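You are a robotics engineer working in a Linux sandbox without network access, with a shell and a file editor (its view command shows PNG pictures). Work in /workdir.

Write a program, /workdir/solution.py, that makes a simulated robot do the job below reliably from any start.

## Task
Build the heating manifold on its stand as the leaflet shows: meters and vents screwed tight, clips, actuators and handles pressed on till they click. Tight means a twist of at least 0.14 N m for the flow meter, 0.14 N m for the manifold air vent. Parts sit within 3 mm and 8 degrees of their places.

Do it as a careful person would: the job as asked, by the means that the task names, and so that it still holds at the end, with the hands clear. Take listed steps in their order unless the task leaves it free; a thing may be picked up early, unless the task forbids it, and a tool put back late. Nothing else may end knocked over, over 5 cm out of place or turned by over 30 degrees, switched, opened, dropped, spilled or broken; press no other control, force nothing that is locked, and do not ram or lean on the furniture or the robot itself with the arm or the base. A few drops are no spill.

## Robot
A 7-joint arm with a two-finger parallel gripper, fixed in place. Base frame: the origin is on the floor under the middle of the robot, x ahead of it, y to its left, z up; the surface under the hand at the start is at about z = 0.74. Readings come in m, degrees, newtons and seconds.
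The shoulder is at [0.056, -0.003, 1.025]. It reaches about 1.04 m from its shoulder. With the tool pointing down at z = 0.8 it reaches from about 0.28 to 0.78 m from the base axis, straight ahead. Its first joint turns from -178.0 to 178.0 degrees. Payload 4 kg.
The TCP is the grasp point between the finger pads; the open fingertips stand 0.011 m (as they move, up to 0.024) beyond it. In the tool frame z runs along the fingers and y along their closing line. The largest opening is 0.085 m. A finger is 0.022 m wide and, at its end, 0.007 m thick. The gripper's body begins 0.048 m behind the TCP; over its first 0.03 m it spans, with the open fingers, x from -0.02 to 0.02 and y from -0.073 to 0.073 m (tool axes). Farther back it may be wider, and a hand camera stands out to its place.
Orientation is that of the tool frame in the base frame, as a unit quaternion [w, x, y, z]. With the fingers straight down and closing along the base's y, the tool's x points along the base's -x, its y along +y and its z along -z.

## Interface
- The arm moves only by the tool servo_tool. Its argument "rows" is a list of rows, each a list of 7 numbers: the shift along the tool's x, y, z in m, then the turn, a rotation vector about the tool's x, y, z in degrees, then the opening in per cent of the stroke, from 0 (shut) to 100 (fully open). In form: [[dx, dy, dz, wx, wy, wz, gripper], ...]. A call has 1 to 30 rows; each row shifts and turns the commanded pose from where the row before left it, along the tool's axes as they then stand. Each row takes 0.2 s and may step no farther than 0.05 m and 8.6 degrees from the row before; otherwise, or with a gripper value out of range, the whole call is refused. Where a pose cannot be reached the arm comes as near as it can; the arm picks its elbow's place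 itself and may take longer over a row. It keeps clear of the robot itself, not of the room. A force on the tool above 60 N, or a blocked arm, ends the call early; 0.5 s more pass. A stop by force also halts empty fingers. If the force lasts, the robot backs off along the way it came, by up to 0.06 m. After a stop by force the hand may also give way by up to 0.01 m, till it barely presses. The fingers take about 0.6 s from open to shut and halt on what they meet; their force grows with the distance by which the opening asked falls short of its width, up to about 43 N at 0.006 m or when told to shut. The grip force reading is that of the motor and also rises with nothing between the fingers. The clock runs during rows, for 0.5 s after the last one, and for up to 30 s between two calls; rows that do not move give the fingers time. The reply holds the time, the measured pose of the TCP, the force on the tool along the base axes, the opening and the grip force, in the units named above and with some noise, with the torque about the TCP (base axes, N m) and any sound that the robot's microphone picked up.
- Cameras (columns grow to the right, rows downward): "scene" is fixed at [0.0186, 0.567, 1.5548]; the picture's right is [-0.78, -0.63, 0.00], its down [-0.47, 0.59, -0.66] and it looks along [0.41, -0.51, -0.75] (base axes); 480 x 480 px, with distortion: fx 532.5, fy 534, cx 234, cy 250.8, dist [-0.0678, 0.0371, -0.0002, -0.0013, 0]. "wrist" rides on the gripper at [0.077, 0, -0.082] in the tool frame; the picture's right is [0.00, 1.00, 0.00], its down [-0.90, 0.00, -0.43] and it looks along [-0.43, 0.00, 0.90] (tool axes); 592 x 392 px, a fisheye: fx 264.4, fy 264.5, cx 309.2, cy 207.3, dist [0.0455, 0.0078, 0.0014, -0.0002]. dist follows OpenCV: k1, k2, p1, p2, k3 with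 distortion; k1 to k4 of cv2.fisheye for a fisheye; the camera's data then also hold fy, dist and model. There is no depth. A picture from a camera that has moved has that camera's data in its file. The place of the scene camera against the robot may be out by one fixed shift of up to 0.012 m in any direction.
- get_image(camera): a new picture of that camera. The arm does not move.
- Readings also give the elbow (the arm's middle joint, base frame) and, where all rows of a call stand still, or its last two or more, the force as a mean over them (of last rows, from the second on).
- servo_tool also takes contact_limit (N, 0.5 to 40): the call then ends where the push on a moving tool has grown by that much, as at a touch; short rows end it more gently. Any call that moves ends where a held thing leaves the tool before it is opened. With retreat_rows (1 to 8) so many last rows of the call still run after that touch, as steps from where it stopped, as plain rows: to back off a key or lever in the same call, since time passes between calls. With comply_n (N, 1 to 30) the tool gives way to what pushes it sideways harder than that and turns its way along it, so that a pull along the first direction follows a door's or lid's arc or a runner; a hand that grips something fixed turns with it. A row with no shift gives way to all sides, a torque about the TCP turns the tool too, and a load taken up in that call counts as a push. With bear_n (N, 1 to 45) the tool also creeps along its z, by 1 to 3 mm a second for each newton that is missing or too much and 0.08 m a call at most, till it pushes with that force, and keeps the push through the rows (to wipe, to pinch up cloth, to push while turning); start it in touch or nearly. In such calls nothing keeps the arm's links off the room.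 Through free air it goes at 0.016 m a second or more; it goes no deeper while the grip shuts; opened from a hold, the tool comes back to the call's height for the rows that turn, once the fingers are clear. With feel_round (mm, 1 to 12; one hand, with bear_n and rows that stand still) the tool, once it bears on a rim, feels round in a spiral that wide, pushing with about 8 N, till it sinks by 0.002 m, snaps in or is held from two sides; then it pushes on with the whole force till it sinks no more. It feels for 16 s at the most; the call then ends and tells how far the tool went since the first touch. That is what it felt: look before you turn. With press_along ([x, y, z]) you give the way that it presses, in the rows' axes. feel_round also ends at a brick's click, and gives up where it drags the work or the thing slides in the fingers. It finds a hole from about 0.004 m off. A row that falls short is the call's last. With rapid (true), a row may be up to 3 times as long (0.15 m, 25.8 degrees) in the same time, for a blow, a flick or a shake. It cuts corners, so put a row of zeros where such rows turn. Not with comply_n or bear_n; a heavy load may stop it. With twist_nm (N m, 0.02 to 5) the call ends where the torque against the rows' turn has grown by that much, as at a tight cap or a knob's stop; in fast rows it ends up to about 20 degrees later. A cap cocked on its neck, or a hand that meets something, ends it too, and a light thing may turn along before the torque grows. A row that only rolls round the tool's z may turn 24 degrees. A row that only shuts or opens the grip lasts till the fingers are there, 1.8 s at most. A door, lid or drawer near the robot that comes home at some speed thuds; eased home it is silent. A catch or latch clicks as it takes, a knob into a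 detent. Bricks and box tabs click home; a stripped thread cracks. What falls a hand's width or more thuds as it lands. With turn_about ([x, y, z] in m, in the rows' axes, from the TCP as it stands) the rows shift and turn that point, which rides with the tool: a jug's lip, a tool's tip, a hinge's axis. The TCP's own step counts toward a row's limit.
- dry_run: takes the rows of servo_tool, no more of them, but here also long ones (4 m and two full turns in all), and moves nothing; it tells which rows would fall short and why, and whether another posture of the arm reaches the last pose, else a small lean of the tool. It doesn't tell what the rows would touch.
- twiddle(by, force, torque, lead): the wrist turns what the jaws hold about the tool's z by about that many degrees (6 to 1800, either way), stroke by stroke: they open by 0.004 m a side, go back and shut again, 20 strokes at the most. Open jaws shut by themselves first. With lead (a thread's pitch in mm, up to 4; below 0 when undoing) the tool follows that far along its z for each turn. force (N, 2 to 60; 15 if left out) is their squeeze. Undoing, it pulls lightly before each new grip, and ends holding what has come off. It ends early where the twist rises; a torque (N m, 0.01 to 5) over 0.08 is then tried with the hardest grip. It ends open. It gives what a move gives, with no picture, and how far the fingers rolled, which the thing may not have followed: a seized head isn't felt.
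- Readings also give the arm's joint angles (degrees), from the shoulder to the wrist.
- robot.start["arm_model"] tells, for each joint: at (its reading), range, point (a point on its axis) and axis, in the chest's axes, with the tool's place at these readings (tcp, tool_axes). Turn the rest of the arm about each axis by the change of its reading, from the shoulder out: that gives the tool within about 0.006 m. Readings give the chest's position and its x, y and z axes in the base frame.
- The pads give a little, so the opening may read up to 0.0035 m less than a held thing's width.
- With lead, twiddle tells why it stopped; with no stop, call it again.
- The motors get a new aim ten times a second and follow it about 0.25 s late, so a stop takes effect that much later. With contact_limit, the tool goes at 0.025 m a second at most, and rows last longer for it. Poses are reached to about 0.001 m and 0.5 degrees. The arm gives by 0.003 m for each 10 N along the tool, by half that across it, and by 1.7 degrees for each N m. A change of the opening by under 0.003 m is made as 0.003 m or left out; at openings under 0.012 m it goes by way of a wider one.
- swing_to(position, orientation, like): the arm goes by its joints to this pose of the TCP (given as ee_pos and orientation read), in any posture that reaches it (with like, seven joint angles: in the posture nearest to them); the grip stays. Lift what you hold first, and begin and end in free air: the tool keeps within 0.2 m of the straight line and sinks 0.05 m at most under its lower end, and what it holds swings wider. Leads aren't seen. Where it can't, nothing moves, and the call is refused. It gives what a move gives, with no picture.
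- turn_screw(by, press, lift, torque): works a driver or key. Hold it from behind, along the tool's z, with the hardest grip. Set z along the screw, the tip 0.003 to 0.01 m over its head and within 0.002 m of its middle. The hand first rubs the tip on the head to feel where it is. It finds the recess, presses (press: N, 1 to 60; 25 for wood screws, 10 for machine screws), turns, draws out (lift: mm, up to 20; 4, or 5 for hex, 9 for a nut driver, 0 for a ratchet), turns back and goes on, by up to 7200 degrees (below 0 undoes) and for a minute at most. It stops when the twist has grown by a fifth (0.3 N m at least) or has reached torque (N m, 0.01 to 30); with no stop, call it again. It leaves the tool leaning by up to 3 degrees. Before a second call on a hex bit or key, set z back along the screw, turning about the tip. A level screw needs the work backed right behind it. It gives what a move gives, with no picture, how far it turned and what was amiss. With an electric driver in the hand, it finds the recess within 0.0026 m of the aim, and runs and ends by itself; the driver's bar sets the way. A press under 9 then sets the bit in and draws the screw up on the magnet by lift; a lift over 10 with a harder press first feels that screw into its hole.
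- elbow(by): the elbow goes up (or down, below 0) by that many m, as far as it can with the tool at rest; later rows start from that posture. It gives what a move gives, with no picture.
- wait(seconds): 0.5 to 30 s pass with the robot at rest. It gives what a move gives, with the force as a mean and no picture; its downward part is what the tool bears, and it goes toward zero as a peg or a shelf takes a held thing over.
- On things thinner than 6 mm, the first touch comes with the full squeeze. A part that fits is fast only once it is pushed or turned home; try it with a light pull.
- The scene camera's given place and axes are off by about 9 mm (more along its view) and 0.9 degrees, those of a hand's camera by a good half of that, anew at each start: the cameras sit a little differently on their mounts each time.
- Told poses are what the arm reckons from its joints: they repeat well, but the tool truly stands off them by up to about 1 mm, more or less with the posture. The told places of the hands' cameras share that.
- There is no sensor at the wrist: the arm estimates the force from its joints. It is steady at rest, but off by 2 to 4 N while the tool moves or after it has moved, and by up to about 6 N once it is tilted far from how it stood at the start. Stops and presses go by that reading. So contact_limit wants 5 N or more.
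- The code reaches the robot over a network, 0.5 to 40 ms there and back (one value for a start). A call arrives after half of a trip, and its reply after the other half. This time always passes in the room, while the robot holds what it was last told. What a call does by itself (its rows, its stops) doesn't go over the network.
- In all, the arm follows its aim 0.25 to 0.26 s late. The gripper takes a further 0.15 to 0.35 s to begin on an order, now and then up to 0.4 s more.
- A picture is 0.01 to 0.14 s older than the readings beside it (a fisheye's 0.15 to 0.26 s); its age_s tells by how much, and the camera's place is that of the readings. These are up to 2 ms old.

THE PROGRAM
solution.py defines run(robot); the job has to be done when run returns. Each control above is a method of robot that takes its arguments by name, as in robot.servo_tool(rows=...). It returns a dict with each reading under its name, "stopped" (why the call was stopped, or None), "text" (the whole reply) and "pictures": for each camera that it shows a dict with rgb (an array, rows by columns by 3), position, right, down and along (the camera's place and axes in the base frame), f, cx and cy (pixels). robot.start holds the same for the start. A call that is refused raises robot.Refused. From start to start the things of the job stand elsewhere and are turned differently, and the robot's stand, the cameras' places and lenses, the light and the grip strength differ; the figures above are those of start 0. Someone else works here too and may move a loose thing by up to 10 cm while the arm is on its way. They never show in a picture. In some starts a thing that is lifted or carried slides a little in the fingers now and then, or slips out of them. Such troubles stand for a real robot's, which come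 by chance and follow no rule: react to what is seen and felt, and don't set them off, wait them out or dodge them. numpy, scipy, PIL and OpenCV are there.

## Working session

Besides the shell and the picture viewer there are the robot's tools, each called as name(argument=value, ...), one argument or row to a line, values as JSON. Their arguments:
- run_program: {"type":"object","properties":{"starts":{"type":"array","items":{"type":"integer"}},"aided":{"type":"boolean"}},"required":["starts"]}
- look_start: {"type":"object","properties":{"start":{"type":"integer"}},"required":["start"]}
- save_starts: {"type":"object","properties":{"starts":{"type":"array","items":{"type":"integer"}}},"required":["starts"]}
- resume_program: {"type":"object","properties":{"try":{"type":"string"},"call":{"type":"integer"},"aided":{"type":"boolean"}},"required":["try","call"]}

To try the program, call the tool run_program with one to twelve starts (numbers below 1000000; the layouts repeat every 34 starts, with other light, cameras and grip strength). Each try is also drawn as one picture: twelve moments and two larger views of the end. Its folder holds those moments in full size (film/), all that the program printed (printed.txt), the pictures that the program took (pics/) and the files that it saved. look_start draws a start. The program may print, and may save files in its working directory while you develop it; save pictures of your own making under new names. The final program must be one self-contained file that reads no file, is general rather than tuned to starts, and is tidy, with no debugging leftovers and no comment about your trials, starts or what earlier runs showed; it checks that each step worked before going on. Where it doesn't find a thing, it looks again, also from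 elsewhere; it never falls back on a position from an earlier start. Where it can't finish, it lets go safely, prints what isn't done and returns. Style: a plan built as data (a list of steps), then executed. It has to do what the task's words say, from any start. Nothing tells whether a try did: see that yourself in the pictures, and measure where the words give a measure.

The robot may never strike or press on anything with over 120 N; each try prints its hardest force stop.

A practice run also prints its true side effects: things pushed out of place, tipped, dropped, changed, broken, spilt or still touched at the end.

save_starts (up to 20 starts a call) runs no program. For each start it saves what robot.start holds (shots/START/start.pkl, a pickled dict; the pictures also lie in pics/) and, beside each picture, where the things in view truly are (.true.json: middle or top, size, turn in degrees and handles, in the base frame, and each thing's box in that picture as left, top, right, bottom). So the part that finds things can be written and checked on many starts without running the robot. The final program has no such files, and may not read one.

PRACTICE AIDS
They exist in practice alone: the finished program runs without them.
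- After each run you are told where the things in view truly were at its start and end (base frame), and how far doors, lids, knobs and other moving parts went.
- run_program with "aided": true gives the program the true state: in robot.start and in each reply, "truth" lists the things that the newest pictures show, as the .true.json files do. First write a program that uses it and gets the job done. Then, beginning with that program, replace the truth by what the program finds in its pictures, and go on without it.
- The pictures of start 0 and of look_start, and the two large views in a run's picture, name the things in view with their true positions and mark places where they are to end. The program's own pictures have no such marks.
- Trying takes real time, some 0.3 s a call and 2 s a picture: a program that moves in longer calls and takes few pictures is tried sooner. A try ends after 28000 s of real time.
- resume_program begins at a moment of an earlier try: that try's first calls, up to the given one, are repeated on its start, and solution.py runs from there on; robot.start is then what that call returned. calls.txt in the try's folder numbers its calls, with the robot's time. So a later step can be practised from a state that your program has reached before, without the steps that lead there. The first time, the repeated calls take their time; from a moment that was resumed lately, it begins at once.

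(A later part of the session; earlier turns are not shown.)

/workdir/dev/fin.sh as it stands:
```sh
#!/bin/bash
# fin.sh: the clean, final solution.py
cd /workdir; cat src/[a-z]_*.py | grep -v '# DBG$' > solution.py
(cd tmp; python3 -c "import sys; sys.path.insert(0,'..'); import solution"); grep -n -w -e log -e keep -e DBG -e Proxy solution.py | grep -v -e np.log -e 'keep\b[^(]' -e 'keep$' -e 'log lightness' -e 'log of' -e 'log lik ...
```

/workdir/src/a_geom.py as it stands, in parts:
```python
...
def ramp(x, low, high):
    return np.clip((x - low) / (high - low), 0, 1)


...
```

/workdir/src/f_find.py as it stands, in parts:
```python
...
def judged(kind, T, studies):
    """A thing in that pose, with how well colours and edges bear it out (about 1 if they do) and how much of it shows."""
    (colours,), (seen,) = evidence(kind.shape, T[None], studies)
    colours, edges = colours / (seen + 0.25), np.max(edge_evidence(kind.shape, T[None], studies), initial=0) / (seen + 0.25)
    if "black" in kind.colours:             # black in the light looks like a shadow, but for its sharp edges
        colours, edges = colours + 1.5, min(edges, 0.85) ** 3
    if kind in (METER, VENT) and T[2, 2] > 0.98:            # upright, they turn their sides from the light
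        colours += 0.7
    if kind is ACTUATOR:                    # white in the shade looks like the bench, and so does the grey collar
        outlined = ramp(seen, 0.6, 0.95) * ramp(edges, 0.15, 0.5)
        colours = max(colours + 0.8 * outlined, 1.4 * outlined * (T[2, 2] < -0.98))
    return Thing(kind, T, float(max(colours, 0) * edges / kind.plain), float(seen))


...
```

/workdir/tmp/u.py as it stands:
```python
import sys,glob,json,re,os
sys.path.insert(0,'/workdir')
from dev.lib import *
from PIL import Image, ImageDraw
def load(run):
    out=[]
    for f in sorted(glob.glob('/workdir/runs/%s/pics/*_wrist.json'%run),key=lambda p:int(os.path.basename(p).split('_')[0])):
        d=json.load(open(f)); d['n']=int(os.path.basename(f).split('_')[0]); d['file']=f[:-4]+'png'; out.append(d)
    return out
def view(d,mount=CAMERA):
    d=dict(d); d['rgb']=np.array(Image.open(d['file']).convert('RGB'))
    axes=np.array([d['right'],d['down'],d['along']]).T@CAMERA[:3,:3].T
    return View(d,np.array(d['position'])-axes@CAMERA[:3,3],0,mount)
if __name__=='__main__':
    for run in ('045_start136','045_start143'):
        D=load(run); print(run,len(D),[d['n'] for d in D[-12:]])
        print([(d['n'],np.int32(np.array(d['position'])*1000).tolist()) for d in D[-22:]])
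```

View /workdir/tmp/m.png

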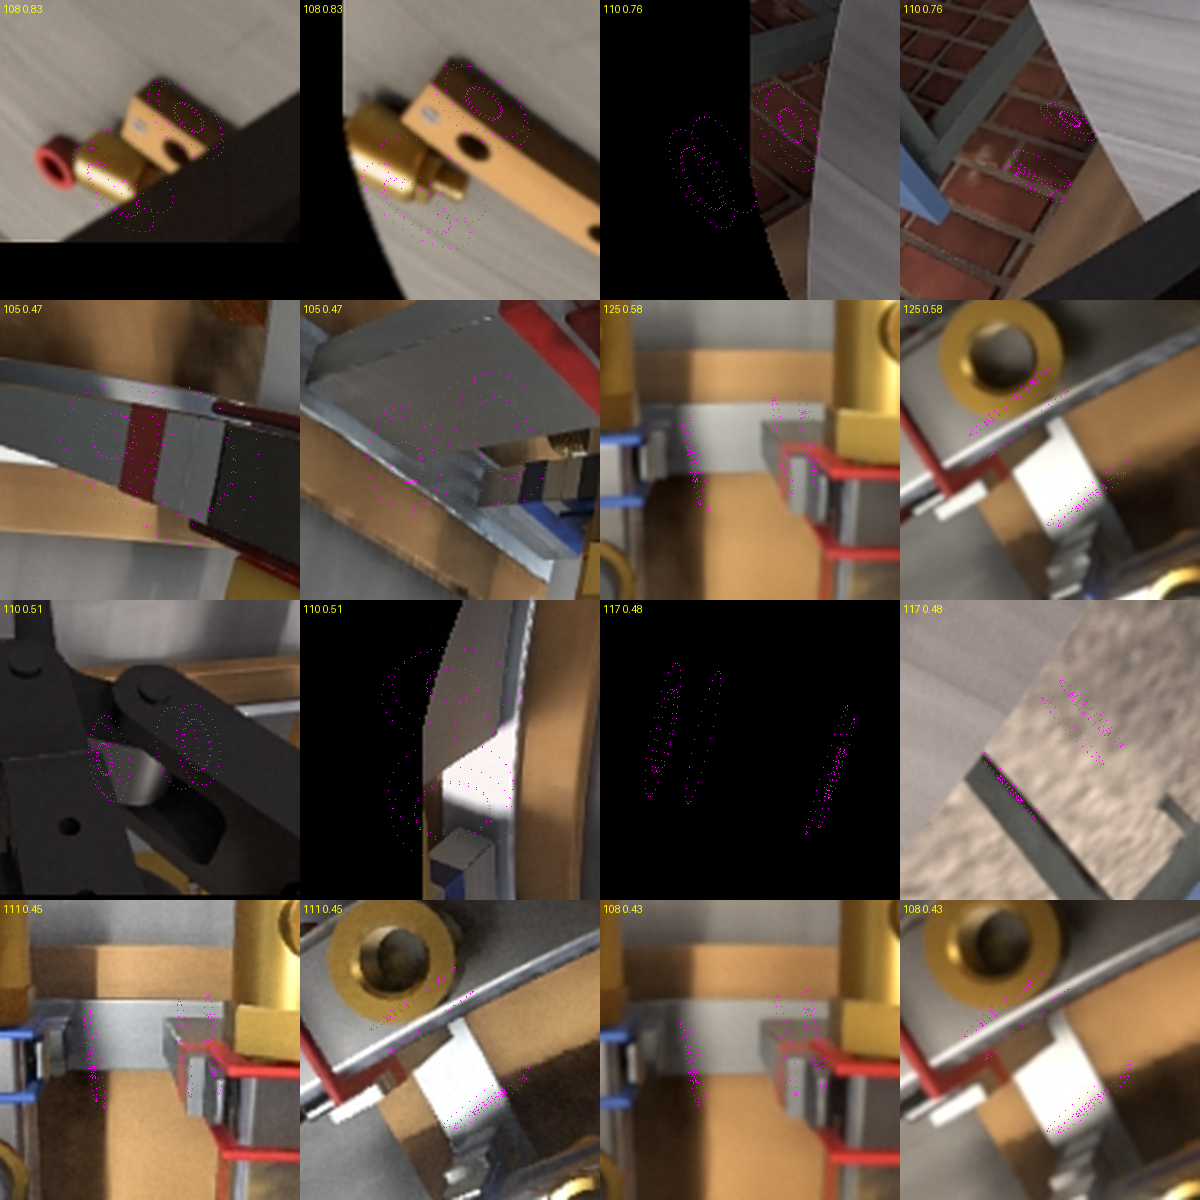

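```bash
cd /workdir && cat > tmp/e.py <<'EOF'
from dev.ed import *
sub('f_find','''        outlined = ramp(seen, 0.6, 0.95) * ramp(edges, 0.15, 0.5)
        colours = max(colours + 0.8 * outlined, 1.4 * outlined * (T[2, 2] < -0.98))
''','''        upturned = ramp(seen, 1, 1.4) * (T[2, 2] < -0.98)
        colours += (0.8 * ramp(seen, 0.6, 0.95) + 1.4 * upturned) * ramp(edges, 0.15, 0.5)
''')
EOF
./py -m tmp.e && ./py -m tmp.x | sed 's/places \[[^]]*\]//' && (./py -m tmp.z 0 & ./py -m tmp.z 1; wait)
```

```text
136 2683 2  search 0.72 -1.0 [ 1. -1. 25.] true 0.76 [ 1. -1. 25.] col -0.80 edge 0.54 seen 1.51
136 2690 2  search 1.24 -1.0 [ 1. -0. 25.] true 1.22 [ 1. -0. 25.] col -0.42 edge 0.69 seen 1.64
136 2693 2  search 0.98 -1.0 [ 1. -0. 25.] true 0.95 [ 1. -0. 25.] col -0.63 edge 0.61 seen 1.68
136 2170 10  search 0.86 -1.0 [ 0. -1. 25.] true 0.87 [ 0. -1. 25.] col -0.79 edge 0.66 seen 2.82
136 2234 10  search 0.88 -1.0 [ 0. -1. 25.] true 0.88 [ 0. -1. 25.] col -0.78 edge 0.65 seen 2.81
136 2360 10  search 0.82 -1.0 [ 0. -0. 25.] true 0.84 [ 0. -1. 25.] col -0.85 edge 0.63 seen 2.82
136 2494 11  search 0.95 -1.0 [ 0. -1. 25.] true 0.89 [ 0. -1. 25.] col -0.82 edge 0.64 seen 2.84
136 2641 10  search 0.95 -1.0 [ 0. -1. 25.] true 0.94 [ 0. -1. 25.] col -0.76 edge 0.65 seen 2.84
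143 1937 2  search 1.69 -1.0 [ 0. -0. 25.] true 1.62 [ 0. -1. 25.] col 0.03 edge 0.73 seen 1.95
143 2190 2  search 1.61 -1.0 [ 0. -1. 25.] true 1.6 [ 1. -1. 25.] col 0.00 edge 0.73 seen 1.96
143 2196 2  search 1.63 -1.0 [ 1. -1. 25.] true 1.54 [ 1. -1. 25.] col -0.22 edge 0.78 seen 1.65
143 1900 11  search 0.52 -1.0 [ 1. -2. 25.] true 0.43 [ 1. -2. 25.] col -0.57 edge 0.50 seen 2.77
143 1972 11  search 0.31 -1.0 [-1.  2. 25.] true 0.31 [-1.  1. 25.] col -0.58 edge 0.42 seen 2.78
143 2033 11  search 0.41 -1.0 [-1.  2. 25.] true 0.45 [-1.  2. 25.] col -0.56 edge 0.42 seen 2.78
143 2095 11  search 0.37 -1.0 [ 0.  2. 25.] true 0.39 [ 0.  2. 25.] col -0.52 edge 0.39 seen 2.78
143 2153 11  search 0.43 -1.0 [-1. -2. 25.] true 0.42 [-0. -2. 25.] col -0.58 edge 0.51 seen 2.77
start105 [(0.04, -1), (0.09, 0), (0.13, 0), (0.0, -1), (0.0, 0), (0.0, -1), (0.0, 0), (0.0, 0), (0.0, -1)]
start108 [(0.43, 0), (0.37, 0), (0.01, 0), (0.02, 0), (0.38, 0), (0.0, 0), (0.19, 0), (0.23, 1), (0.15, -1)]
start111 [(0.45, 0), (0.45, 0), None, (0.04, -1), (0.0, 0), (0.0, 0), (0.26, -1), (0.0, 0), (0.0, 0)]
start110 [(0.26, 0), (0.0, -1), (0.04, 0), (0.0, 0), (0.61, -1), (0.0, 0), (0.0, 0), (0.51, 0), (0.3, 0)]
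start125 [(0.58, 0), (0.12, 0), (0.0, -1), (0.0, 0), (0.0, 0), (0.0, 1), (0.0, 0), (0.09, 0), (0.03, 0)]
start117 [(0.23, 0), (0.0, 0), (0.22, 0), (0.0, 0), (0.02, 0), (0.1, 0), (0.0, 0), (0.03, 0), (0.48, 0)]
start129 [(0.17, 0), (0.01, 0), (0.06, -1), (0.03, -1), (0.41, 0), (0.2, -1), (0.0, -1), (0.02, 0), (0.0, -1)]
start128 [(0.06, 0), None, (0.37, 0), (0.0, 0), (0.05, 0), (0.2, 0), (0.0, 0), (0.31, 0), (0.18, 0)]
start135 [(0.01, -1), (0.02, 0), (0.21, 1), (0.0, 0), (0.0, 0), (0.0, 0), None, (0.0, 0), (0.05, 0)]
```

```bash
cd /workdir; grep -n twiddle runs/045_start140/calls.txt | head -20; cat > tmp/v.py <<'EOF'
from tmp.u import *
D=load('045_start140')
print([(d['n'],*np.int32(np.array(d['position'])*1000).tolist()) for d in D if int(sys.argv[1])<d['n']<int(sys.argv[2])])
EOF
./py -m tmp.v 1050 1600
```

```text
1038:1038 1752.4 s twiddle
1039:1039 1776.1 s twiddle
1126:1126 1963.2 s twiddle
1127:1127 1985.8 s twiddle
1378:1378 2524.7 s twiddle
1379:1379 2548.0 s twiddle
1652:1652 3028.3 s twiddle
1653:1653 3063.6 s twiddle
1709:1709 3209.3 s twiddle
1710:1710 3245.4 s twiddle
[(1052, 455, 275, 883), (1063, 479, 261, 938), (1066, 575, 192, 924), (1070, 528, 233, 929), (1077, 529, 233, 879), (1086, 254, 573, 945), (1098, 289, 509, 1065), (1112, 260, 739, 941), (1115, 357, 727, 927), (1120, 295, 750, 929), (1127, 295, 750, 880), (1135, 512, 174, 915), (1150, 512, 208, 941), (1153, 533, 112, 925), (1158, 512, 56, 816), (1166, 512, 55, 766), (1174, 387, 446, 1068), (1187, 328, 491, 1067), (1202, 394, 509, 993), (1206, 490, 597, 974), (1210, 502, 407, 930), (1215, 355, 555, 998), (1218, 363, 531, 985), (1223, 454, 457, 963), (1228, 404, 508, 983), (1232, 476, 419, 932), (1237, 355, 554, 998), (1240, 355, 554, 998), (1243, 363, 531, 985), (1248, 454, 457, 964), (1252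, 404, 508, 983), (1256, 476, 420, 932), (1271, 356, 567, 937), (1274, 356, 567, 937), (1280, 319, 579, 939), (1283, 319, 579, 939), (1286, 320, 579, 936), (1289, 320, 579, 936), (1292, 318, 579, 938), (1295, 318, 579, 938), (1298, 319, 579, 936), (1301, 319, 579, 936), (1325, 332, 604, 936), (1328, 373, 562, 935), (1331, 330, 599, 939), (1334, 330, 599, 939), (1337, 331, 599, 937), (1340, 331, 599, 937), (1358, 321, 594, 936), (1361, 321, 594, 936), (1364, 320, 593, 938), (1367, 320, 593, 938), (1372, 409, 682, 887), (1379, 409, 682, 837), (1386, 595, 278, 872), (1401, 544, 262, 938), (1404, 423, 261, 919), (1409, 577, 131, 815), (1416, 578, 130, 766), (1424, 460, 415, 1068), (1431, 460, 415, 1068), (1445, 364, 458, 1066), (1460, 528, 455, 919), (1463, 485, 476, 916), (1469, 512, 559, 901), (1478, 512, 558, 851), (1485, 408, 580, 1071), (1501, 318, 383, 917), (1504, 230, 318, 901), (1509, 354, 409, 903), (1521, 354, 408, 853), (1529, 364, 539, 1073), (1545, 59, 602, 917), (1549, 169, 603, 899), (1554, 41, 524, 896), (1566, 41, 525, 846), (1576, 63, 541, 994), (1579, 167, 637, 981), (1582, 75, 610, 917), (1585, 162, 544, 901), (1589, 165, 540, 896)]
```

```bash
cd /workdir && cat > tmp/v.py <<'EOF'
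from tmp.u import *
D={d['n']:d for d in load(sys.argv[1])}
N=list(map(int,sys.argv[2:]))
S=Image.new('RGB',(592*3,392*((len(N)+2)//3)))
for i,n in enumerate(N):
    im=Image.open(D[n]['file']).convert('RGB'); ImageDraw.Draw(im).text((3,3),str(n),fill=(255,255,0)); S.paste(im,(i%3*592,i//3*392))
S.resize((1480,int(S.size[1]*1480/S.size[0]))).save('/workdir/tmp/m.png')
EOF
./py -m tmp.v 045_start140 1210 1271 1280 1325 1328 1358 1372 1379 1386
```

```text
(no output)
```

View /workdir/tmp/m.png

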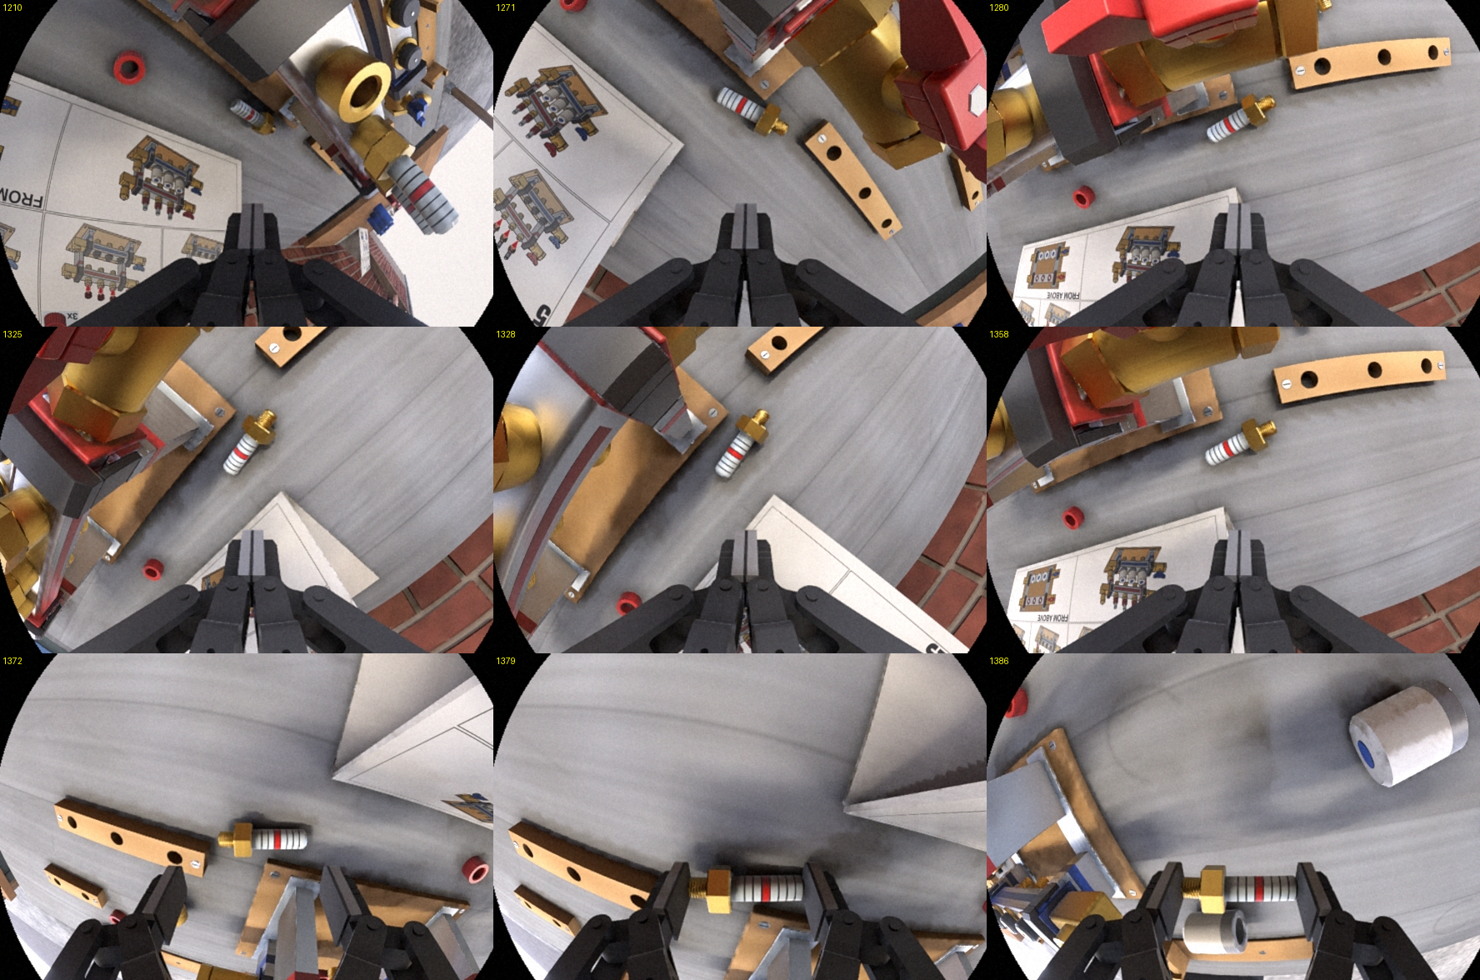

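```bash
cd /workdir && (timeout 560 ./py -m dev.t31 actuator 3 044 2>&1 | tail -5 & timeout 560 ./py -m dev.real 2 2>&1 | tail -3; wait); cat dev/sv.py | head -30
```

```text
actuator 16 16 25 s
2 [] done 19 moves 32 deg 10563 59s {'ASIDE lock ring ': 1}
from dev.off import *
import os
def survey_of(run):
    """offline scene + studies of the first sweep (cached stand/mount)"""
    f=open(rundir(run)+'/pics.pkl','rb'); D=[]
    while True:
        try: d=pickle.load(f)
        except Exception: break
        if len(D)>=21 or len(D)>11 and 'sweep' not in d['tag']: break
        D.append(d)
    V=[View(d['pic'],d['p'],d['w'],CAMERA) for d in D]; sc=Scene(None); it=iter(V)
    sc.look_at=lambda *a,**k:[v for v in [next(it,None)] if v]
    c='/workdir/tmp/sv_%s.pkl'%run
    if os.path.exists(c):
        sc.mount,T,LT=pickle.load(open(c,'rb')); sc.stand=Thing(STAND,T,loose=False); sc.things=[sc.stand,Thing(LEAFLET_ROOM,LT,loose=False)]
        for v in V: v.set_mount(sc.mount)
        S=[sc.study(v) for v in V]
    else:
        S=[]; ts=sc.take_stock; sc.take_stock=lambda s,g,r:S.extend(s); sc.survey(); sc.take_stock=ts
        pickle.dump((sc.mount,sc.stand.T,sc.things[1].T),open(c,'wb'))
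    truth={}
    for d in D:
        for x in d.get('truth') or []: truth[x['name'],tuple(np.round(x['centre'],2))]=x
    return sc,S,list(truth.values())
RUNS=['031_start%d'%k for k in (0,1,2,4,5,6,7,8,9,10,11,21)]+['030_start23']
```

```bash
cd /workdir && dev/fin.sh && cp solution.py solution_v9.py && rm -rf src_v9 && cp -r src src_v9 && diff solution_v8.py solution_v9.py
```

```text
2400 solution.py
1394a1395,1417
> def peaks(heat, grid, least, apart):
>     """The points of a grid at which the heat is greatest, in its order."""
>     while heat.max() > least:
>         place = grid[np.unravel_index(heat.argmax(), heat.shape)]
>         yield place
>         heat[np.linalg.norm(grid - place, axis=-1) < apart] = 0
> 
> 
> def upturned_actuators(studies, grid):
>     """Points of a grid over which the two rims of an actuator's collar show; it is as grey as the bench."""
>     collars, total, mass = np.float32(grid + Z * 50 * MM), 0, 0.3
>     for study in studies:
>         clarity, rims = study.clarity(collars), []
>         clear = clarity > 0.1
>         for spin, radius in itertools.product(range(0, 360, 30), (12.8 * MM, 20 * MM)):
>             out, along = np.float32(turn(Z, spin)[:3, :2].T)
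>             rims.append(study.edges_along(collars[clear] + out * radius, along))
>         mass = mass + clarity * clear
>         clarity[clear] *= np.mean(rims, 0)
>         total = total + clarity * clear
>     return itertools.islice(peaks(total / mass, grid, 0.4, 0.03), ACTUATOR.count)
> 
> 
1396a1420,1421
>     if kind is ACTUATOR:
>         yield from upturned_actuators(studies, grid)
1407,1410c1432
<     while heat.max() > 0.004:
<         place = grid[np.unravel_index(heat.argmax(), heat.shape)]
<         yield place
<         heat[np.linalg.norm(grid - place, axis=-1) < min(shape.radius * 1.2, 0.07)] = 0
---
>     yield from peaks(heat, grid, 0.004, min(shape.radius * 1.2, 0.07))
1467,1468c1489,1491
<     if kind is ACTUATOR:                    # white in the shade looks like the bench
<         colours += 0.8 * ramp(seen, 0.6, 0.95) * ramp(edges, 0.15, 0.5)
---
>     if kind is ACTUATOR:                    # white in the shade looks like the bench, and so does the grey collar
>         upturned = ramp(seen, 1, 1.4) * (T[2, 2] < -0.98)
>         colours += (0.8 * ramp(seen, 0.6, 0.95) + 1.4 * upturned) * ramp(edges, 0.15, 0.5)
```

run_program(
  starts=[149,150,152,153,154,155,156,157,158],
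)

```text
start 149: the program ran to its end; ended at 3005 s after 1625 calls; force stops 0; side effects: none; picture: runs/046_start149/film.png
truly, at the start (base frame, m): flow bar middle [0.285, 0.242, 0.782], turned -90.0 degrees; return bar middle [0.285, -0.138, 0.782], turned -90.0 degrees; red lock ring middle [0.488, 0.204, 0.747], turned -133.0 degrees; red lock ring middle [0.64, 0.136, 0.747], turned 166.0 degrees; red lock ring middle [0.656, 0.27, 0.747], turned 170.0 degrees; saddle clip middle [0.363, 0.061, 0.748], turned 11.0 degrees; saddle clip middle [0.376, 0.321, 0.748], turned -87.0 degrees; saddle clip middle [0.394, -0.139, 0.748], turned -156.0 degrees; saddle clip middle [0.528, -0.23, 0.748], turned 26.0 degrees; flow meter middle [0.617, 0.211, 0.751], turned -82.0 degrees; valve actuator middle [0.477, -0.15, 0.76], turned -113.0 degrees; flow meter middle [0.607, 0.07, 0.751], turned -174.0 degrees; valve actuator middle [0.582, -0.348, 0.76], turned -49.0 degrees; flow meter middle [0.372, 0.251, 0.751], turned 124.0 degrees; valve actuator middle [0.577, -0.117, 0.76], turned -98.0 degrees; manifold air vent middle [0.35, 0.139, 0.754], turned 6.0 degrees
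truly, at the end (base frame, m): flow bar middle [0.52, 0.057, 0.857], turned -90.0 degrees; return bar middle [0.43, 0.056, 0.802], turned -90.0 degrees; red lock ring middle [0.52, 0.001, 0.909], turned -145.0 degrees; red lock ring middle [0.519, 0.101, 0.909], turned -164.0 degrees; red lock ring middle [0.519, 0.05, 0.909], turned 157.0 degrees; saddle clip middle [0.52, -0.038, 0.869], turned -90.0 degrees; saddle clip middle [0.43, 0.138, 0.814], turned 90.0 degrees; saddle clip middle [0.43, -0.038, 0.814], turned 90.0 degrees; saddle clip middle [0.52, 0.138, 0.869], turned -89.0 degrees; flow meter middle [0.52, 0.05, 0.91], turned 165.0 degrees; valve actuator middle [0.43, 0.1, 0.851], turned -73.0 degrees; flow meter middle [0.519, 0.1, 0.91], turned 16.0 degrees; valve actuator middle [0.43, 0.0, 0.851], turned -99.0 degrees; flow meter middle [0.52, 0.0, 0.91], turned -179.0 degrees; valve actuator middle [0.43, 0.05, 0.851], turned 0.0 degrees; manifold air vent middle [0.43, -0.078, 0.852], turned -110.0 degrees
The manifold is built.

start 150: the program ran to its end; ended at 3223 s after 1761 calls; force stops 0; side effects: none; picture: runs/046_start150/film.png
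truly, at the start (base frame, m): flow bar middle [0.335, 0.192, 0.782], turned -90.0 degrees; return bar middle [0.335, -0.188, 0.782], turned -90.0 degrees; red lock ring middle [0.526, 0.202, 0.747], turned 89.0 degrees; red lock ring middle [0.412, 0.312, 0.747], turned -39.0 degrees; red lock ring middle [0.681, 0.22, 0.747], turned -50.0 degrees; saddle clip middle [0.645, 0.098, 0.748], turned -131.0 degrees; saddle clip middle [0.701, 0.285, 0.748], turned 99.0 degrees; saddle clip middle [0.502, -0.257, 0.748], turned 174.0 degrees; saddle clip middle [0.425, -0.44, 0.748], turned -147.0 degrees; flow meter middle [0.548, 0.409, 0.751], turned 122.0 degrees; valve actuator middle [0.676, -0.062, 0.76], turned -121.0 degrees; flow meter middle [0.283, 0.265, 0.751], turned 159.0 degrees; valve actuator middle [0.621, -0.159, 0.76], turned -51.0 degrees; flow meter middle [0.484, 0.309, 0.751], turned 123.0 degrees; valve actuator middle [0.651, -0.406, 0.76], turned -77.0 degrees; manifold air vent middle [0.786, 0.296, 0.754], turned 70.0 degrees
truly, at the end (base frame, m): flow bar middle [0.569, 0.007, 0.857], turned -90.0 degrees; return bar middle [0.48, 0.007, 0.802], turned -90.0 degrees; red lock ring middle [0.569, 0.051, 0.909], turned 102.0 degrees; red lock ring middle [0.57, -0.049, 0.909], turned 157.0 degrees; red lock ring middle [0.57, 0.0, 0.909], turned -65.0 degrees; saddle clip middle [0.48, 0.088, 0.814], turned -90.0 degrees; saddle clip middle [0.57, 0.088, 0.869], turned -90.0 degrees; saddle clip middle [0.48, -0.088, 0.814], turned -90.0 degrees; saddle clip middle [0.57, -0.088, 0.869], turned -90.0 degrees; flow meter middle [0.57, -0.05, 0.91], turned -59.0 degrees; valve actuator middle [0.48, 0.051, 0.851], turned -60.0 degrees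; flow meter middle [0.57, 0.0, 0.91], turned -174.0 degrees; valve actuator middle [0.48, 0.001, 0.851], turned -50.0 degrees; flow meter middle [0.569, 0.05, 0.91], turned 0.0 degrees; valve actuator middle [0.48, -0.049, 0.851], turned -85.0 degrees; manifold air vent middle [0.48, -0.127, 0.852], turned 1.0 degrees
Setback: stopped in row 3: the held thing left the tool; the commanded pose is now the measured one
Setback: stopped in row 3: the held thing left the tool; the commanded pose is now the measured one
Setback: the held thing left the tool; the commanded pose is now the measured one
Setback: stopped in row 4: the held thing left the tool; the commanded pose is now the measured one
Setback: the held thing left the tool; the commanded pose is now the measured one
Setback: the held thing left the tool; the commanded pose is now the measured one
The manifold is built.

start 152: the program ran to its end; ended at 3378 s after 1828 calls; force stops 0; side effects: none; picture: runs/046_start152/film.png
truly, at the start (base frame, m): flow bar middle [0.335, 0.292, 0.782], turned -90.0 degrees; return bar middle [0.405, -0.256, 0.776], turned 85.0 degrees; red lock ring middle [0.718, 0.366, 0.747], turned 94.0 degrees; red lock ring middle [0.682, 0.3, 0.747], turned -107.0 degrees; red lock ring middle [0.41, 0.19, 0.747], turned -164.0 degrees; saddle clip middle [0.434, 0.353, 0.748], turned 165.0 degrees; saddle clip middle [0.668, 0.191, 0.748], turned 156.0 degrees; saddle clip middle [0.515, -0.273, 0.748], turned 153.0 degrees; saddle clip middle [0.669, -0.024, 0.748], turned -122.0 degrees; flow meter middle [0.523, 0.327, 0.751], turned 81.0 degrees; valve actuator middle [0.412, -0.049, 0.76], turned -85.0 degrees; flow meter middle [0.54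, 0.466, 0.751], turned 116.0 degrees; valve actuator middle [0.628, -0.184, 0.76], turned -164.0 degrees; flow meter middle [0.431, 0.099, 0.754], turned 13.0 degrees; valve actuator middle [0.542, -0.44, 0.76], turned 4.0 degrees; manifold air vent middle [0.695, 0.547, 0.754], turned 60.0 degrees
truly, at the end (base frame, m): flow bar middle [0.57, 0.107, 0.857], turned -90.0 degrees; return bar middle [0.48, 0.107, 0.802], turned -90.0 degrees; red lock ring middle [0.57, 0.051, 0.909], turned 84.0 degrees; red lock ring middle [0.57, 0.101, 0.909], turned -111.0 degrees; red lock ring middle [0.57, 0.151, 0.909], turned 142.0 degrees; saddle clip middle [0.48, 0.188, 0.814], turned 90.0 degrees; saddle clip middle [0.57, 0.188, 0.869], turned -90.0 degrees; saddle clip middle [0.57, 0.012, 0.869], turned 90.0 degrees; saddle clip middle [0.48, 0.012, 0.814], turned 90.0 degrees; flow meter middle [0.57, 0.15, 0.91], turned 23.0 degrees; valve actuator middle [0.48, 0.051, 0.851], turned -9.0 degrees; flow meter middle [0.57, 0.1, 0.91], turned 172.0 degrees; valve actuator middle [0.48, 0.151, 0.851], turned -45.0 degrees; flow meter middle [0.57, 0.05, 0.91], turned 131.0 degrees; valve actuator middle [0.48, 0.101, 0.851], turned 98.0 degrees; manifold air vent middle [0.57, -0.028, 0.907], turned -85.0 degrees
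Setback: stopped in row 5: the held thing left the tool; the commanded pose is now the measured one
Setback: the fingers did not close well on the return bar
Setback: the saddle clip is not where it was
Setback: the held thing left the tool; the commanded pose is now the measured one
Setback: the held thing left the tool; the commanded pose is now the measured one
The manifold is built.

start 153: the program ran to its end; ended at 3217 s after 1767 calls; force stops 0; side effects: none; picture: runs/046_start153/film.png
truly, at the start (base frame, m): flow bar middle [0.385, 0.092, 0.782], turned -90.0 degrees; return bar middle [0.342, -0.398, 0.776], turned 88.0 degrees; red lock ring middle [0.395, -0.135, 0.747], turned 133.0 degrees; red lock ring middle [0.793, 0.166, 0.747], turned -168.0 degrees; saddle clip middle [0.711, 0.018, 0.748], turned -158.0 degrees; saddle clip middle [0.457, 0.192, 0.748], turned -120.0 degrees; saddle clip middle [0.608, -0.515, 0.748], turned 152.0 degrees; saddle clip middle [0.576, -0.299, 0.748], turned -62.0 degrees; flow meter middle [0.663, 0.268, 0.751], turned 23.0 degrees; valve actuator middle [0.521, -0.418, 0.76], turned 76.0 degrees; flow meter middle [0.443, -0.057, 0.751], turned 41.0 degrees; valve actuator middle [0.718, -0.193, 0.76], turned -26.0 degrees; flow meter middle [0.56, 0.102, 0.751], turned -100.0 degrees; valve actuator middle [0.489, -0.494, 0.76], turned -59.0 degrees; manifold air vent middle [0.469, 0.307, 0.754], turned -169.0 degrees; red butterfly handle middle [0.756, -0.458, 0.748], turned -157.0 degrees
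truly, at the end (base frame, m): flow bar middle [0.62, -0.093, 0.857], turned -90.0 degrees; return bar middle [0.53, -0.093, 0.802], turned -90.0 degrees; red lock ring middle [0.619, -0.099, 0.909], turned 143.0 degrees; red lock ring middle [0.62, -0.15, 0.909], turned 74.0 degrees; red lock ring middle [0.619, -0.049, 0.909], turned -8.0 degrees; saddle clip middle [0.53, -0.012, 0.814], turned 90.0 degrees; saddle clip middle [0.62, -0.012, 0.869], turned 90.0 degrees; saddle clip middle [0.62, -0.188, 0.869], turned -90.0 degrees; saddle clip middle [0.53, -0.188, 0.814], turned 90.0 degrees; flow meter middle [0.62, -0.1, 0.91], turned 173.0 degrees; valve actuator middle [0.53, -0.1, 0.851], turned -171.0 degrees; flow meter middle [0.62, -0.05, 0.91], turned 2.0 degrees; valve actuator middle [0.53, -0.05, 0.851], turned -68.0 degrees; flow meter middle [0.62, -0.15, 0.91], turned 35.0 degrees; valve actuator middle [0.53, -0.15, 0.851], turned -104.0 degrees; manifold air vent middle [0.621, -0.228, 0.907], turned -132.0 degrees
Setback: the arm can't swing there
Setback: the held thing left the tool; the commanded pose is now the measured one
Setback: stopped in row 6: the held thing left the tool; the commanded pose is now the measured one
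Setback: something is in the way on the bench
The manifold is built.

start 154: the program ran to its end; ended at 2875 s after 1576 calls; force stops 0; side effects: none; picture: runs/046_start154/film.png
truly, at the start (base frame, m): flow bar middle [0.335, 0.192, 0.782], turned -90.0 degrees; return bar middle [0.335, -0.188, 0.782], turned -90.0 degrees; red lock ring middle [0.41, 0.421, 0.747], turned 64.0 degrees; red lock ring middle [0.523, 0.186, 0.747], turned -78.0 degrees; red lock ring middle [0.454, 0.22, 0.747], turned 151.0 degrees; saddle clip middle [0.409, -0.079, 0.748], turned -16.0 degrees; saddle clip middle [0.687, 0.325, 0.748], turned 128.0 degrees; saddle clip middle [0.556, -0.344, 0.748], turned -119.0 degrees; saddle clip middle [0.448, -0.158, 0.748], turned 56.0 degrees; flow meter middle [0.669, -0.052, 0.751], turned -37.0 degrees; valve actuator middle [0.529, -0.16, 0.76], turned 130.0 degrees; flow meter middle [0.634, 0.252, 0.751], turned 160.0 degrees; valve actuator middle [0.45, -0.437, 0.76], turned -17.0 degrees; flow meter middle [0.597, 0.362, 0.751], turned 88.0 degrees; valve actuator middle [0.603, -0.253, 0.76], turned 145.0 degrees; manifold air vent middle [0.663, 0.136, 0.754], turned -130.0 degrees
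truly, at the end (base frame, m): flow bar middle [0.57, 0.007, 0.857], turned -90.0 degrees; return bar middle [0.48, 0.007, 0.802], turned -90.0 degrees; red lock ring middle [0.569, -0.05, 0.909], turned 39.0 degrees; red lock ring middle [0.57, 0.051, 0.909], turned -91.0 degrees; red lock ring middle [0.569, 0.001, 0.909], turned 122.0 degrees; saddle clip middle [0.48, 0.088, 0.814], turned 90.0 degrees; saddle clip middle [0.57, 0.088, 0.869], turned -90.0 degrees; saddle clip middle [0.57, -0.088, 0.869], turned 90.0 degrees; saddle clip middle [0.48, -0.088, 0.814], turned 90.0 degrees; flow meter middle [0.57, 0.0, 0.91], turned -70.0 degrees; valve actuator middle [0.48, -0.049, 0.851], turned -104.0 degrees; flow meter middle [0.569, 0.05, 0.91], turned 1.0 degrees; valve actuator middle [0.48, 0.001, 0.851], turned 105.0 degrees; flow meter middle [0.57, -0.05, 0.91], turned -180.0 degrees; valve actuator middle [0.48, 0.051, 0.851], turned -60.0 degrees; manifold air vent middle [0.481, -0.127, 0.852], turned -73.0 degrees
Setback: stopped in row 4: the held thing left the tool; the commanded pose is now the measured one
Setback: stopped in row 5: the held thing left the tool; the commanded pose is now the measured one
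The manifold is built.

start 155: the program ran to its end; ended at 3014 s after 1599 calls; force stops 0; side effects: none; picture: runs/046_start155/film.png
truly, at the start (base frame, m): flow bar middle [0.335, 0.192, 0.782], turned -90.0 degrees; return bar middle [0.335, -0.188, 0.782], turned -90.0 degrees; red lock ring middle [0.552, 0.439, 0.747], turned -123.0 degrees; red lock ring middle [0.474, 0.278, 0.747], turned 169.0 degrees; red lock ring middle [0.65, 0.046, 0.747], turned -21.0 degrees; saddle clip middle [0.656, -0.1, 0.748], turned -101.0 degrees; saddle clip middle [0.666, 0.169, 0.748], turned 117.0 degrees; saddle clip middle [0.401, -0.002, 0.748], turned -82.0 degrees; saddle clip middle [0.566, -0.286, 0.748], turned -72.0 degrees; flow meter middle [0.644, 0.316, 0.751], turned 0.0 degrees; valve actuator middle [0.678, -0.206, 0.76], turned 113.0 degrees; flow meter middle [0.377, 0.431, 0.751], turned 55.0 degrees; valve actuator middle [0.464, -0.168, 0.76], turned -34.0 degrees; flow meter middle [0.558, -0.146, 0.754], turned -151.0 degrees; valve actuator middle [0.425, -0.346, 0.76], turned 70.0 degrees; manifold air vent middle [0.622, 0.404, 0.754], turned 59.0 degrees
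truly, at the end (base frame, m): flow bar middle [0.57, 0.007, 0.857], turned -90.0 degrees; return bar middle [0.48, 0.007, 0.802], turned -90.0 degrees; red lock ring middle [0.57, -0.049, 0.909], turned -171.0 degrees; red lock ring middle [0.57, 0.0, 0.909], turned 96.0 degrees; red lock ring middle [0.571, 0.051, 0.909], turned 22.0 degrees; saddle clip middle [0.57, 0.088, 0.869], turned 90.0 degrees; saddle clip middle [0.48, 0.088, 0.814], turned -90.0 degrees; saddle clip middle [0.57, -0.088, 0.869], turned 90.0 degrees; saddle clip middle [0.48, -0.088, 0.814], turned -90.0 degrees; flow meter middle [0.57, 0.051, 0.91], turned -1.0 degrees; valve actuator middle [0.48, 0.0, 0.851], turned -90.0 degrees; flow meter middle [0.57, 0.001, 0.91], turned 168.0 degrees; valve actuator middle [0.48, 0.05, 0.851], turned -61.0 degrees; flow meter middle [0.57, -0.049, 0.91], turned 165.0 degrees; valve actuator middle [0.48, -0.05, 0.851], turned 75.0 degrees; manifold air vent middle [0.57, -0.127, 0.907], turned -114.0 degrees
The manifold is built.

start 156: the program ran to its end; ended at 3154 s after 1689 calls; force stops 0; side effects: none; picture: runs/046_start156/film.png
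truly, at the start (base frame, m): flow bar middle [0.172, 0.372, 0.782], turned -45.0 degrees; return bar middle [0.441, 0.104, 0.782], turned -45.0 degrees; red lock ring middle [0.185, 0.608, 0.747], turned -122.0 degrees; red lock ring middle [0.328, 0.492, 0.747], turned 95.0 degrees; red lock ring middle [0.375, 0.268, 0.747], turned -52.0 degrees; saddle clip middle [0.421, 0.221, 0.748], turned -97.0 degrees; saddle clip middle [0.499, 0.552, 0.748], turned 135.0 degrees; saddle clip middle [0.68, 0.266, 0.748], turned 59.0 degrees; saddle clip middle [0.524, 0.452, 0.748], turned -143.0 degrees; flow meter middle [0.18, 0.49, 0.751], turned 110.0 degrees; valve actuator middle [0.67, 0.07, 0.76], turned 79.0 degrees; flow meter middle [0.053, 0.552, 0.751], turned 18.0 degrees; valve actuator middle [0.453, 0.006, 0.76], turned -48.0 degrees; flow meter middle [0.413, 0.531, 0.751], turned -110.0 degrees; valve actuator middle [0.785, 0.134, 0.76], turned 142.0 degrees; manifold air vent middle [0.305, 0.679, 0.754], turned 60.0 degrees
truly, at the end (base frame, m): flow bar middle [0.469, 0.407, 0.857], turned -45.0 degrees; return bar middle [0.405, 0.344, 0.802], turned -45.0 degrees; red lock ring middle [0.509, 0.366, 0.909], turned 68.0 degrees; red lock ring middle [0.474, 0.403, 0.909], turned -173.0 degrees; red lock ring middle [0.439, 0.438, 0.909], turned 156.0 degrees; saddle clip middle [0.536, 0.341, 0.869], turned -45.0 degrees; saddle clip middle [0.412, 0.465, 0.869], turned -45.0 degrees; saddle clip middle [0.472, 0.277, 0.814], turned -45.0 degrees; saddle clip middle [0.348, 0.402, 0.814], turned -45.0 degrees; flow meter middle [0.438, 0.438, 0.91], turned 45.0 degrees; valve actuator middle [0.41, 0.34, 0.851], turned -30.0 degrees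; flow meter middle [0.509, 0.367, 0.91], turned 154.0 degrees; valve actuator middle [0.374, 0.375, 0.851], turned -50.0 degrees; flow meter middle [0.474, 0.402, 0.91], turned -145.0 degrees; valve actuator middle [0.445, 0.304, 0.851], turned -29.0 degrees; manifold air vent middle [0.565, 0.312, 0.907], turned -130.0 degrees
Setback: the held thing left the tool; the commanded pose is now the measured one
Setback: the held thing left the tool; the commanded pose is now the measured one
The manifold is built.

start 157: the program ran to its end; ended at 2654 s after 1221 calls; force stops 0; side effects: mf back on the floor; mf actuator1 on the floor; mf handle2 on the floor; picture: runs/046_start157/film.png
truly, at the start (base frame, m): flow bar middle [0.208, 0.408, 0.782], turned -45.0 degrees; return bar middle [0.476, 0.139, 0.782], turned -45.0 degrees; red lock ring middle [0.318, 0.586, 0.747], turned 26.0 degrees; red lock ring middle [0.245, 0.64, 0.747], turned -15.0 degrees; red lock ring middle [0.338, 0.405, 0.747], turned -92.0 degrees; saddle clip middle [0.167, 0.545, 0.748], turned -76.0 degrees; saddle clip middle [0.625, 0.459, 0.748], turned 19.0 degrees; saddle clip middle [0.401, 0.121, 0.748], turned -115.0 degrees; saddle clip middle [0.64, 0.342, 0.748], turned 44.0 degrees; flow meter middle [0.273, 0.774, 0.751], turned -79.0 degrees; valve actuator middle [0.348, 0.192, 0.76], turned -45.0 degrees; flow meter middle [0.46, 0.624, 0.751], turned 142.0 degrees; valve actuator middle [0.683, 0.099, 0.76], turned -61.0 degrees; flow meter middle [0.242, 0.278, 0.751], turned 95.0 degrees; valve actuator middle [0.809, 0.189, 0.76], turned -16.0 degrees; manifold air vent middle [0.061, 0.559, 0.754], turned 150.0 degrees
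truly, at the end (base frame, m): flow bar middle [0.504, 0.444, 0.857], turned -45.0 degrees; red lock ring middle [0.318, 0.586, 0.747], turned 26.0 degrees; red lock ring middle [0.245, 0.64, 0.747], turned -15.0 degrees; red lock ring middle [0.338, 0.405, 0.747], turned -92.0 degrees; saddle clip middle [0.167, 0.545, 0.748], turned -76.0 degrees; saddle clip middle [0.625, 0.459, 0.748], turned 19.0 degrees; saddle clip middle [0.451, 0.074, 0.758], turned -65.0 degrees; saddle clip middle [0.592, 0.18, 0.748], turned 29.0 degrees; flow meter middle [0.273, 0.774, 0.751], turned -79.0 degrees; valve actuator middle [0.086, 0.307, 0.025], turned -145.0 degrees; flow meter middle [0.46, 0.624, 0.751], turned 142.0 degrees; valve actuator middle [0.683, 0.099, 0.76], turned -61.0 degrees; flow meter middle [0.242, 0.278, 0.751], turned 95.0 degrees; valve actuator middle [0.809, 0.189, 0.76], turned -16.0 degrees; manifold air vent middle [0.061, 0.559, 0.754], turned 150.0 degrees; red butterfly handle middle [0.727, 0.265, 0.748], turned 136.0 degrees
Setback: stopped in row 4: the held thing left the tool; the commanded pose is now the measured one
Setback: no return bar is found
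Setback: no return bar is found
Setback: no return bar is found
Setback: no return bar is found
Setback: no return bar is found
Setback: no return bar is found
Setback: no return bar is found
Setback: no return bar is found
Setback: no return bar is found
Setback: no return bar is found
Setback: no return bar is found
Not done: return bar, saddle clip, saddle clip, saddle clip, saddle clip, blue handle, red handle, flow meter, flow meter, flow meter, lock ring, lock ring, lock ring, air vent, air vent, actuator, actuator, actuator

start 158: the program ran to its end; ended at 2821 s after 1508 calls; force stops 0; side effects: none; picture: runs/046_start158/film.png
truly, at the start (base frame, m): flow bar middle [0.292, 0.233, 0.776], turned -89.0 degrees; return bar middle [0.335, -0.188, 0.782], turned -90.0 degrees; red lock ring middle [0.7, 0.283, 0.747], turned -168.0 degrees; red lock ring middle [0.359, 0.056, 0.747], turned 159.0 degrees; red lock ring middle [0.398, 0.402, 0.747], turned 5.0 degrees; saddle clip middle [0.527, 0.374, 0.748], turned -57.0 degrees; saddle clip middle [0.64, 0.011, 0.748], turned -126.0 degrees; saddle clip middle [0.417, -0.131, 0.748], turned -139.0 degrees; saddle clip middle [0.545, -0.223, 0.748], turned -156.0 degrees; flow meter middle [0.507, 0.199, 0.751], turned -38.0 degrees; valve actuator middle [0.638, 0.083, 0.76], turned -83.0 degrees; flow meter middle [0.461, 0.285, 0.751], turned -87.0 degrees; valve actuator middle [0.624, -0.328, 0.76], turned -22.0 degrees; flow meter middle [0.385, 0.154, 0.751], turned 154.0 degrees; valve actuator middle [0.576, -0.468, 0.76], turned -98.0 degrees; manifold air vent middle [0.552, 0.473, 0.754], turned 105.0 degrees
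truly, at the end (base frame, m): flow bar middle [0.57, 0.006, 0.857], turned -90.0 degrees; return bar middle [0.48, 0.007, 0.802], turned -90.0 degrees; red lock ring middle [0.569, -0.001, 0.909], turned 169.0 degrees; red lock ring middle [0.57, 0.05, 0.909], turned 162.0 degrees; red lock ring middle [0.571, -0.05, 0.909], turned -55.0 degrees; saddle clip middle [0.57, 0.088, 0.869], turned 90.0 degrees; saddle clip middle [0.48, 0.088, 0.814], turned -90.0 degrees; saddle clip middle [0.48, -0.088, 0.814], turned 90.0 degrees; saddle clip middle [0.57, -0.088, 0.869], turned -90.0 degrees; flow meter middle [0.57, 0.05, 0.91], turned 21.0 degrees; valve actuator middle [0.48, 0.051, 0.851], turned 79.0 degrees; flow meter middle [0.57, -0.05, 0.91], turned 167.0 degrees; valve actuator middle [0.48, 0.001, 0.851], turned -67.0 degrees; flow meter middle [0.57, 0.0, 0.91], turned -119.0 degrees; valve actuator middle [0.48, -0.049, 0.851], turned 52.0 degrees; manifold air vent middle [0.57, -0.128, 0.907], turned -100.0 degrees
The manifold is built.
```

```bash
cd /workdir; sed -n 60,130p runs/046_start157/calls.txt | tr '\n' ';'; ls runs/046_start157/film; cat > tmp/v2.py <<'EOF'
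from tmp.u import *
D=load(sys.argv[1])
print([(d['n'],*np.int32(np.array(d['position'])*1000).tolist()) for d in D if int(sys.argv[2])<d['n']<int(sys.argv[3])])
EOF
./py -m tmp.v2 046_start157 60 330
```

```text
60 91.8 s swing_to;61 92.8 s wait;62 92.8 s get_image;63 94.6 s swing_to;64 95.6 s wait;65 95.6 s get_image;66 135.4 s swing_to;67 136.5 s wait;68 136.5 s get_image;69 144.1 s swing_to;70 151.6 s swing_to;71 152.6 s wait;72 152.6 s get_image;73 168.0 s swing_to;74 169.5 s servo_tool;75 170.6 s wait;76 170.6 s get_image;77 176.2 s swing_to;78 177.2 s wait;79 177.3 s get_image;80 183.7 s swing_to;81 185.1 s servo_tool;82 186.1 s wait;83 186.1 s get_image;84 187.7 s servo_tool;85 190.6 s servo_tool;86 191.5 s servo_tool;87 193.0 s servo_tool;88 193.9 s servo_tool;89 194.9 s wait;90 194.9 s get_image;91 196.5 s servo_tool;92 198.4 s servo_tool;93 200.8 s swing_to;94 201.9 s wait;95 201.9 s get_image;96 203.1 s servo_tool;97 205.5 s servo_tool;98 206.6 s servo_tool;99 207.9 s servo_tool;100 208.9 s servo_tool;101 210.6 s servo_tool;102 213.9 s servo_tool;103 216.0 s swing_to;104 217.0 s wait;105 217.1 s get_image;106 219.7 s swing_to;107 220.7 s wait;108 220.7 s get_image;109 236.0 s swing_to;110 241.8 s swing_to;111 243.1 s servo_tool;112 244.6 s servo_tool;113 245.6 s wait;114 245.7 s get_image;115 247.2 s servo_tool;116 248.1 s servo_tool;117 249.0 s servo_tool;118 249.9 s servo_tool;119 250.8 s servo_tool;120 253.7 s servo_tool;121 254.6 s servo_tool;122 256.0 s servo_tool;123 256.9 s servo_tool;124 257.9 s wait;125 257.9 s get_image;126 259.7 s servo_tool;127 261.0 s servo_tool;128 262.5 s swing_to;129 263.5 s wait;130 263.5 s get_image;00_0s.png
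01_53s.png
02_135s.png
03_221s.png
04_379s.png
05_605s.png
06_842s.png
07_1128s.png
08_1402s.png
09_1766s.png
10_2174s.png
11_2654s.png
[(62, 630, -41, 1046), (66, 829, 210, 1044), (69, 702, 297, 1046), (73, 523, 474, 1046), (76, 436, 601, 1044), (80, 250, 764, 1047), (84, 242, 236, 948), (90, 85, 307, 1065), (95, 621, 312, 934), (99, 712, 318, 921), (103, 709, 289, 890), (111, 709, 289, 840), (117, 644, 111, 875), (128, 506, 84, 1089), (132, 404, 270, 1057), (139, 416, 195, 928), (151, 417, 195, 879), (157, 447, 186, 994), (160, 498, 29, 971), (164, 61, 557, 1046), (167, 294, 501, 1028), (170, 357, 345, 1043), (173, 543, 182, 1043), (176, 625, 4, 1044), (180, 830, 210, 1044), (183, 701, 297, 1046), (186, 524, 474, 1046), (189, 436, 601, 1044), (192, 249, 764, 1046), (196, 242, 315, 949), (199, 348, 456, 897), (202, 101, 343, 1001), (206, 368, 456, 1023), (209, 511, 434, 1009), (212, 348, 598, 972), (215, 624, 275, 998), (219, 460, 258, 999), (222, 534, 173, 951), (225, 392, 461, 1027), (229, 510, 388, 998), (232, 348, 598, 972), (235, 624, 275, 998), (238, 461, 258, 999), (242, 533, 173, 952), (245, 456, -5, 960), (249, 408, 348, 995), (252, 489, 476, 973), (255, 75, 647, 1043), (258, 261, 534, 1028), (261, 388, 329, 1044), (265, 512, 166, 1047), (268, 668, 11, 1047), (271, 829, 150, 1044), (274, 681, 335, 1047), (277, 518, 520, 1044), (280, 390, 606, 1046), (283, 280, 756, 1044), (287, 277, 317, 944), (290, 284, 194, 930), (295, 386, 439, 1025), (298, 510, 389, 999), (301, 347, 598, 972), (304, 623, 276, 998), (307, 460, 258, 998), (311, 533, 173, 952), (314, 473, -3, 965), (317, 439, 316, 993), (320, 416, 473, 977), (324, 568, 366, 1015), (327, 553, 253, 996)]
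```

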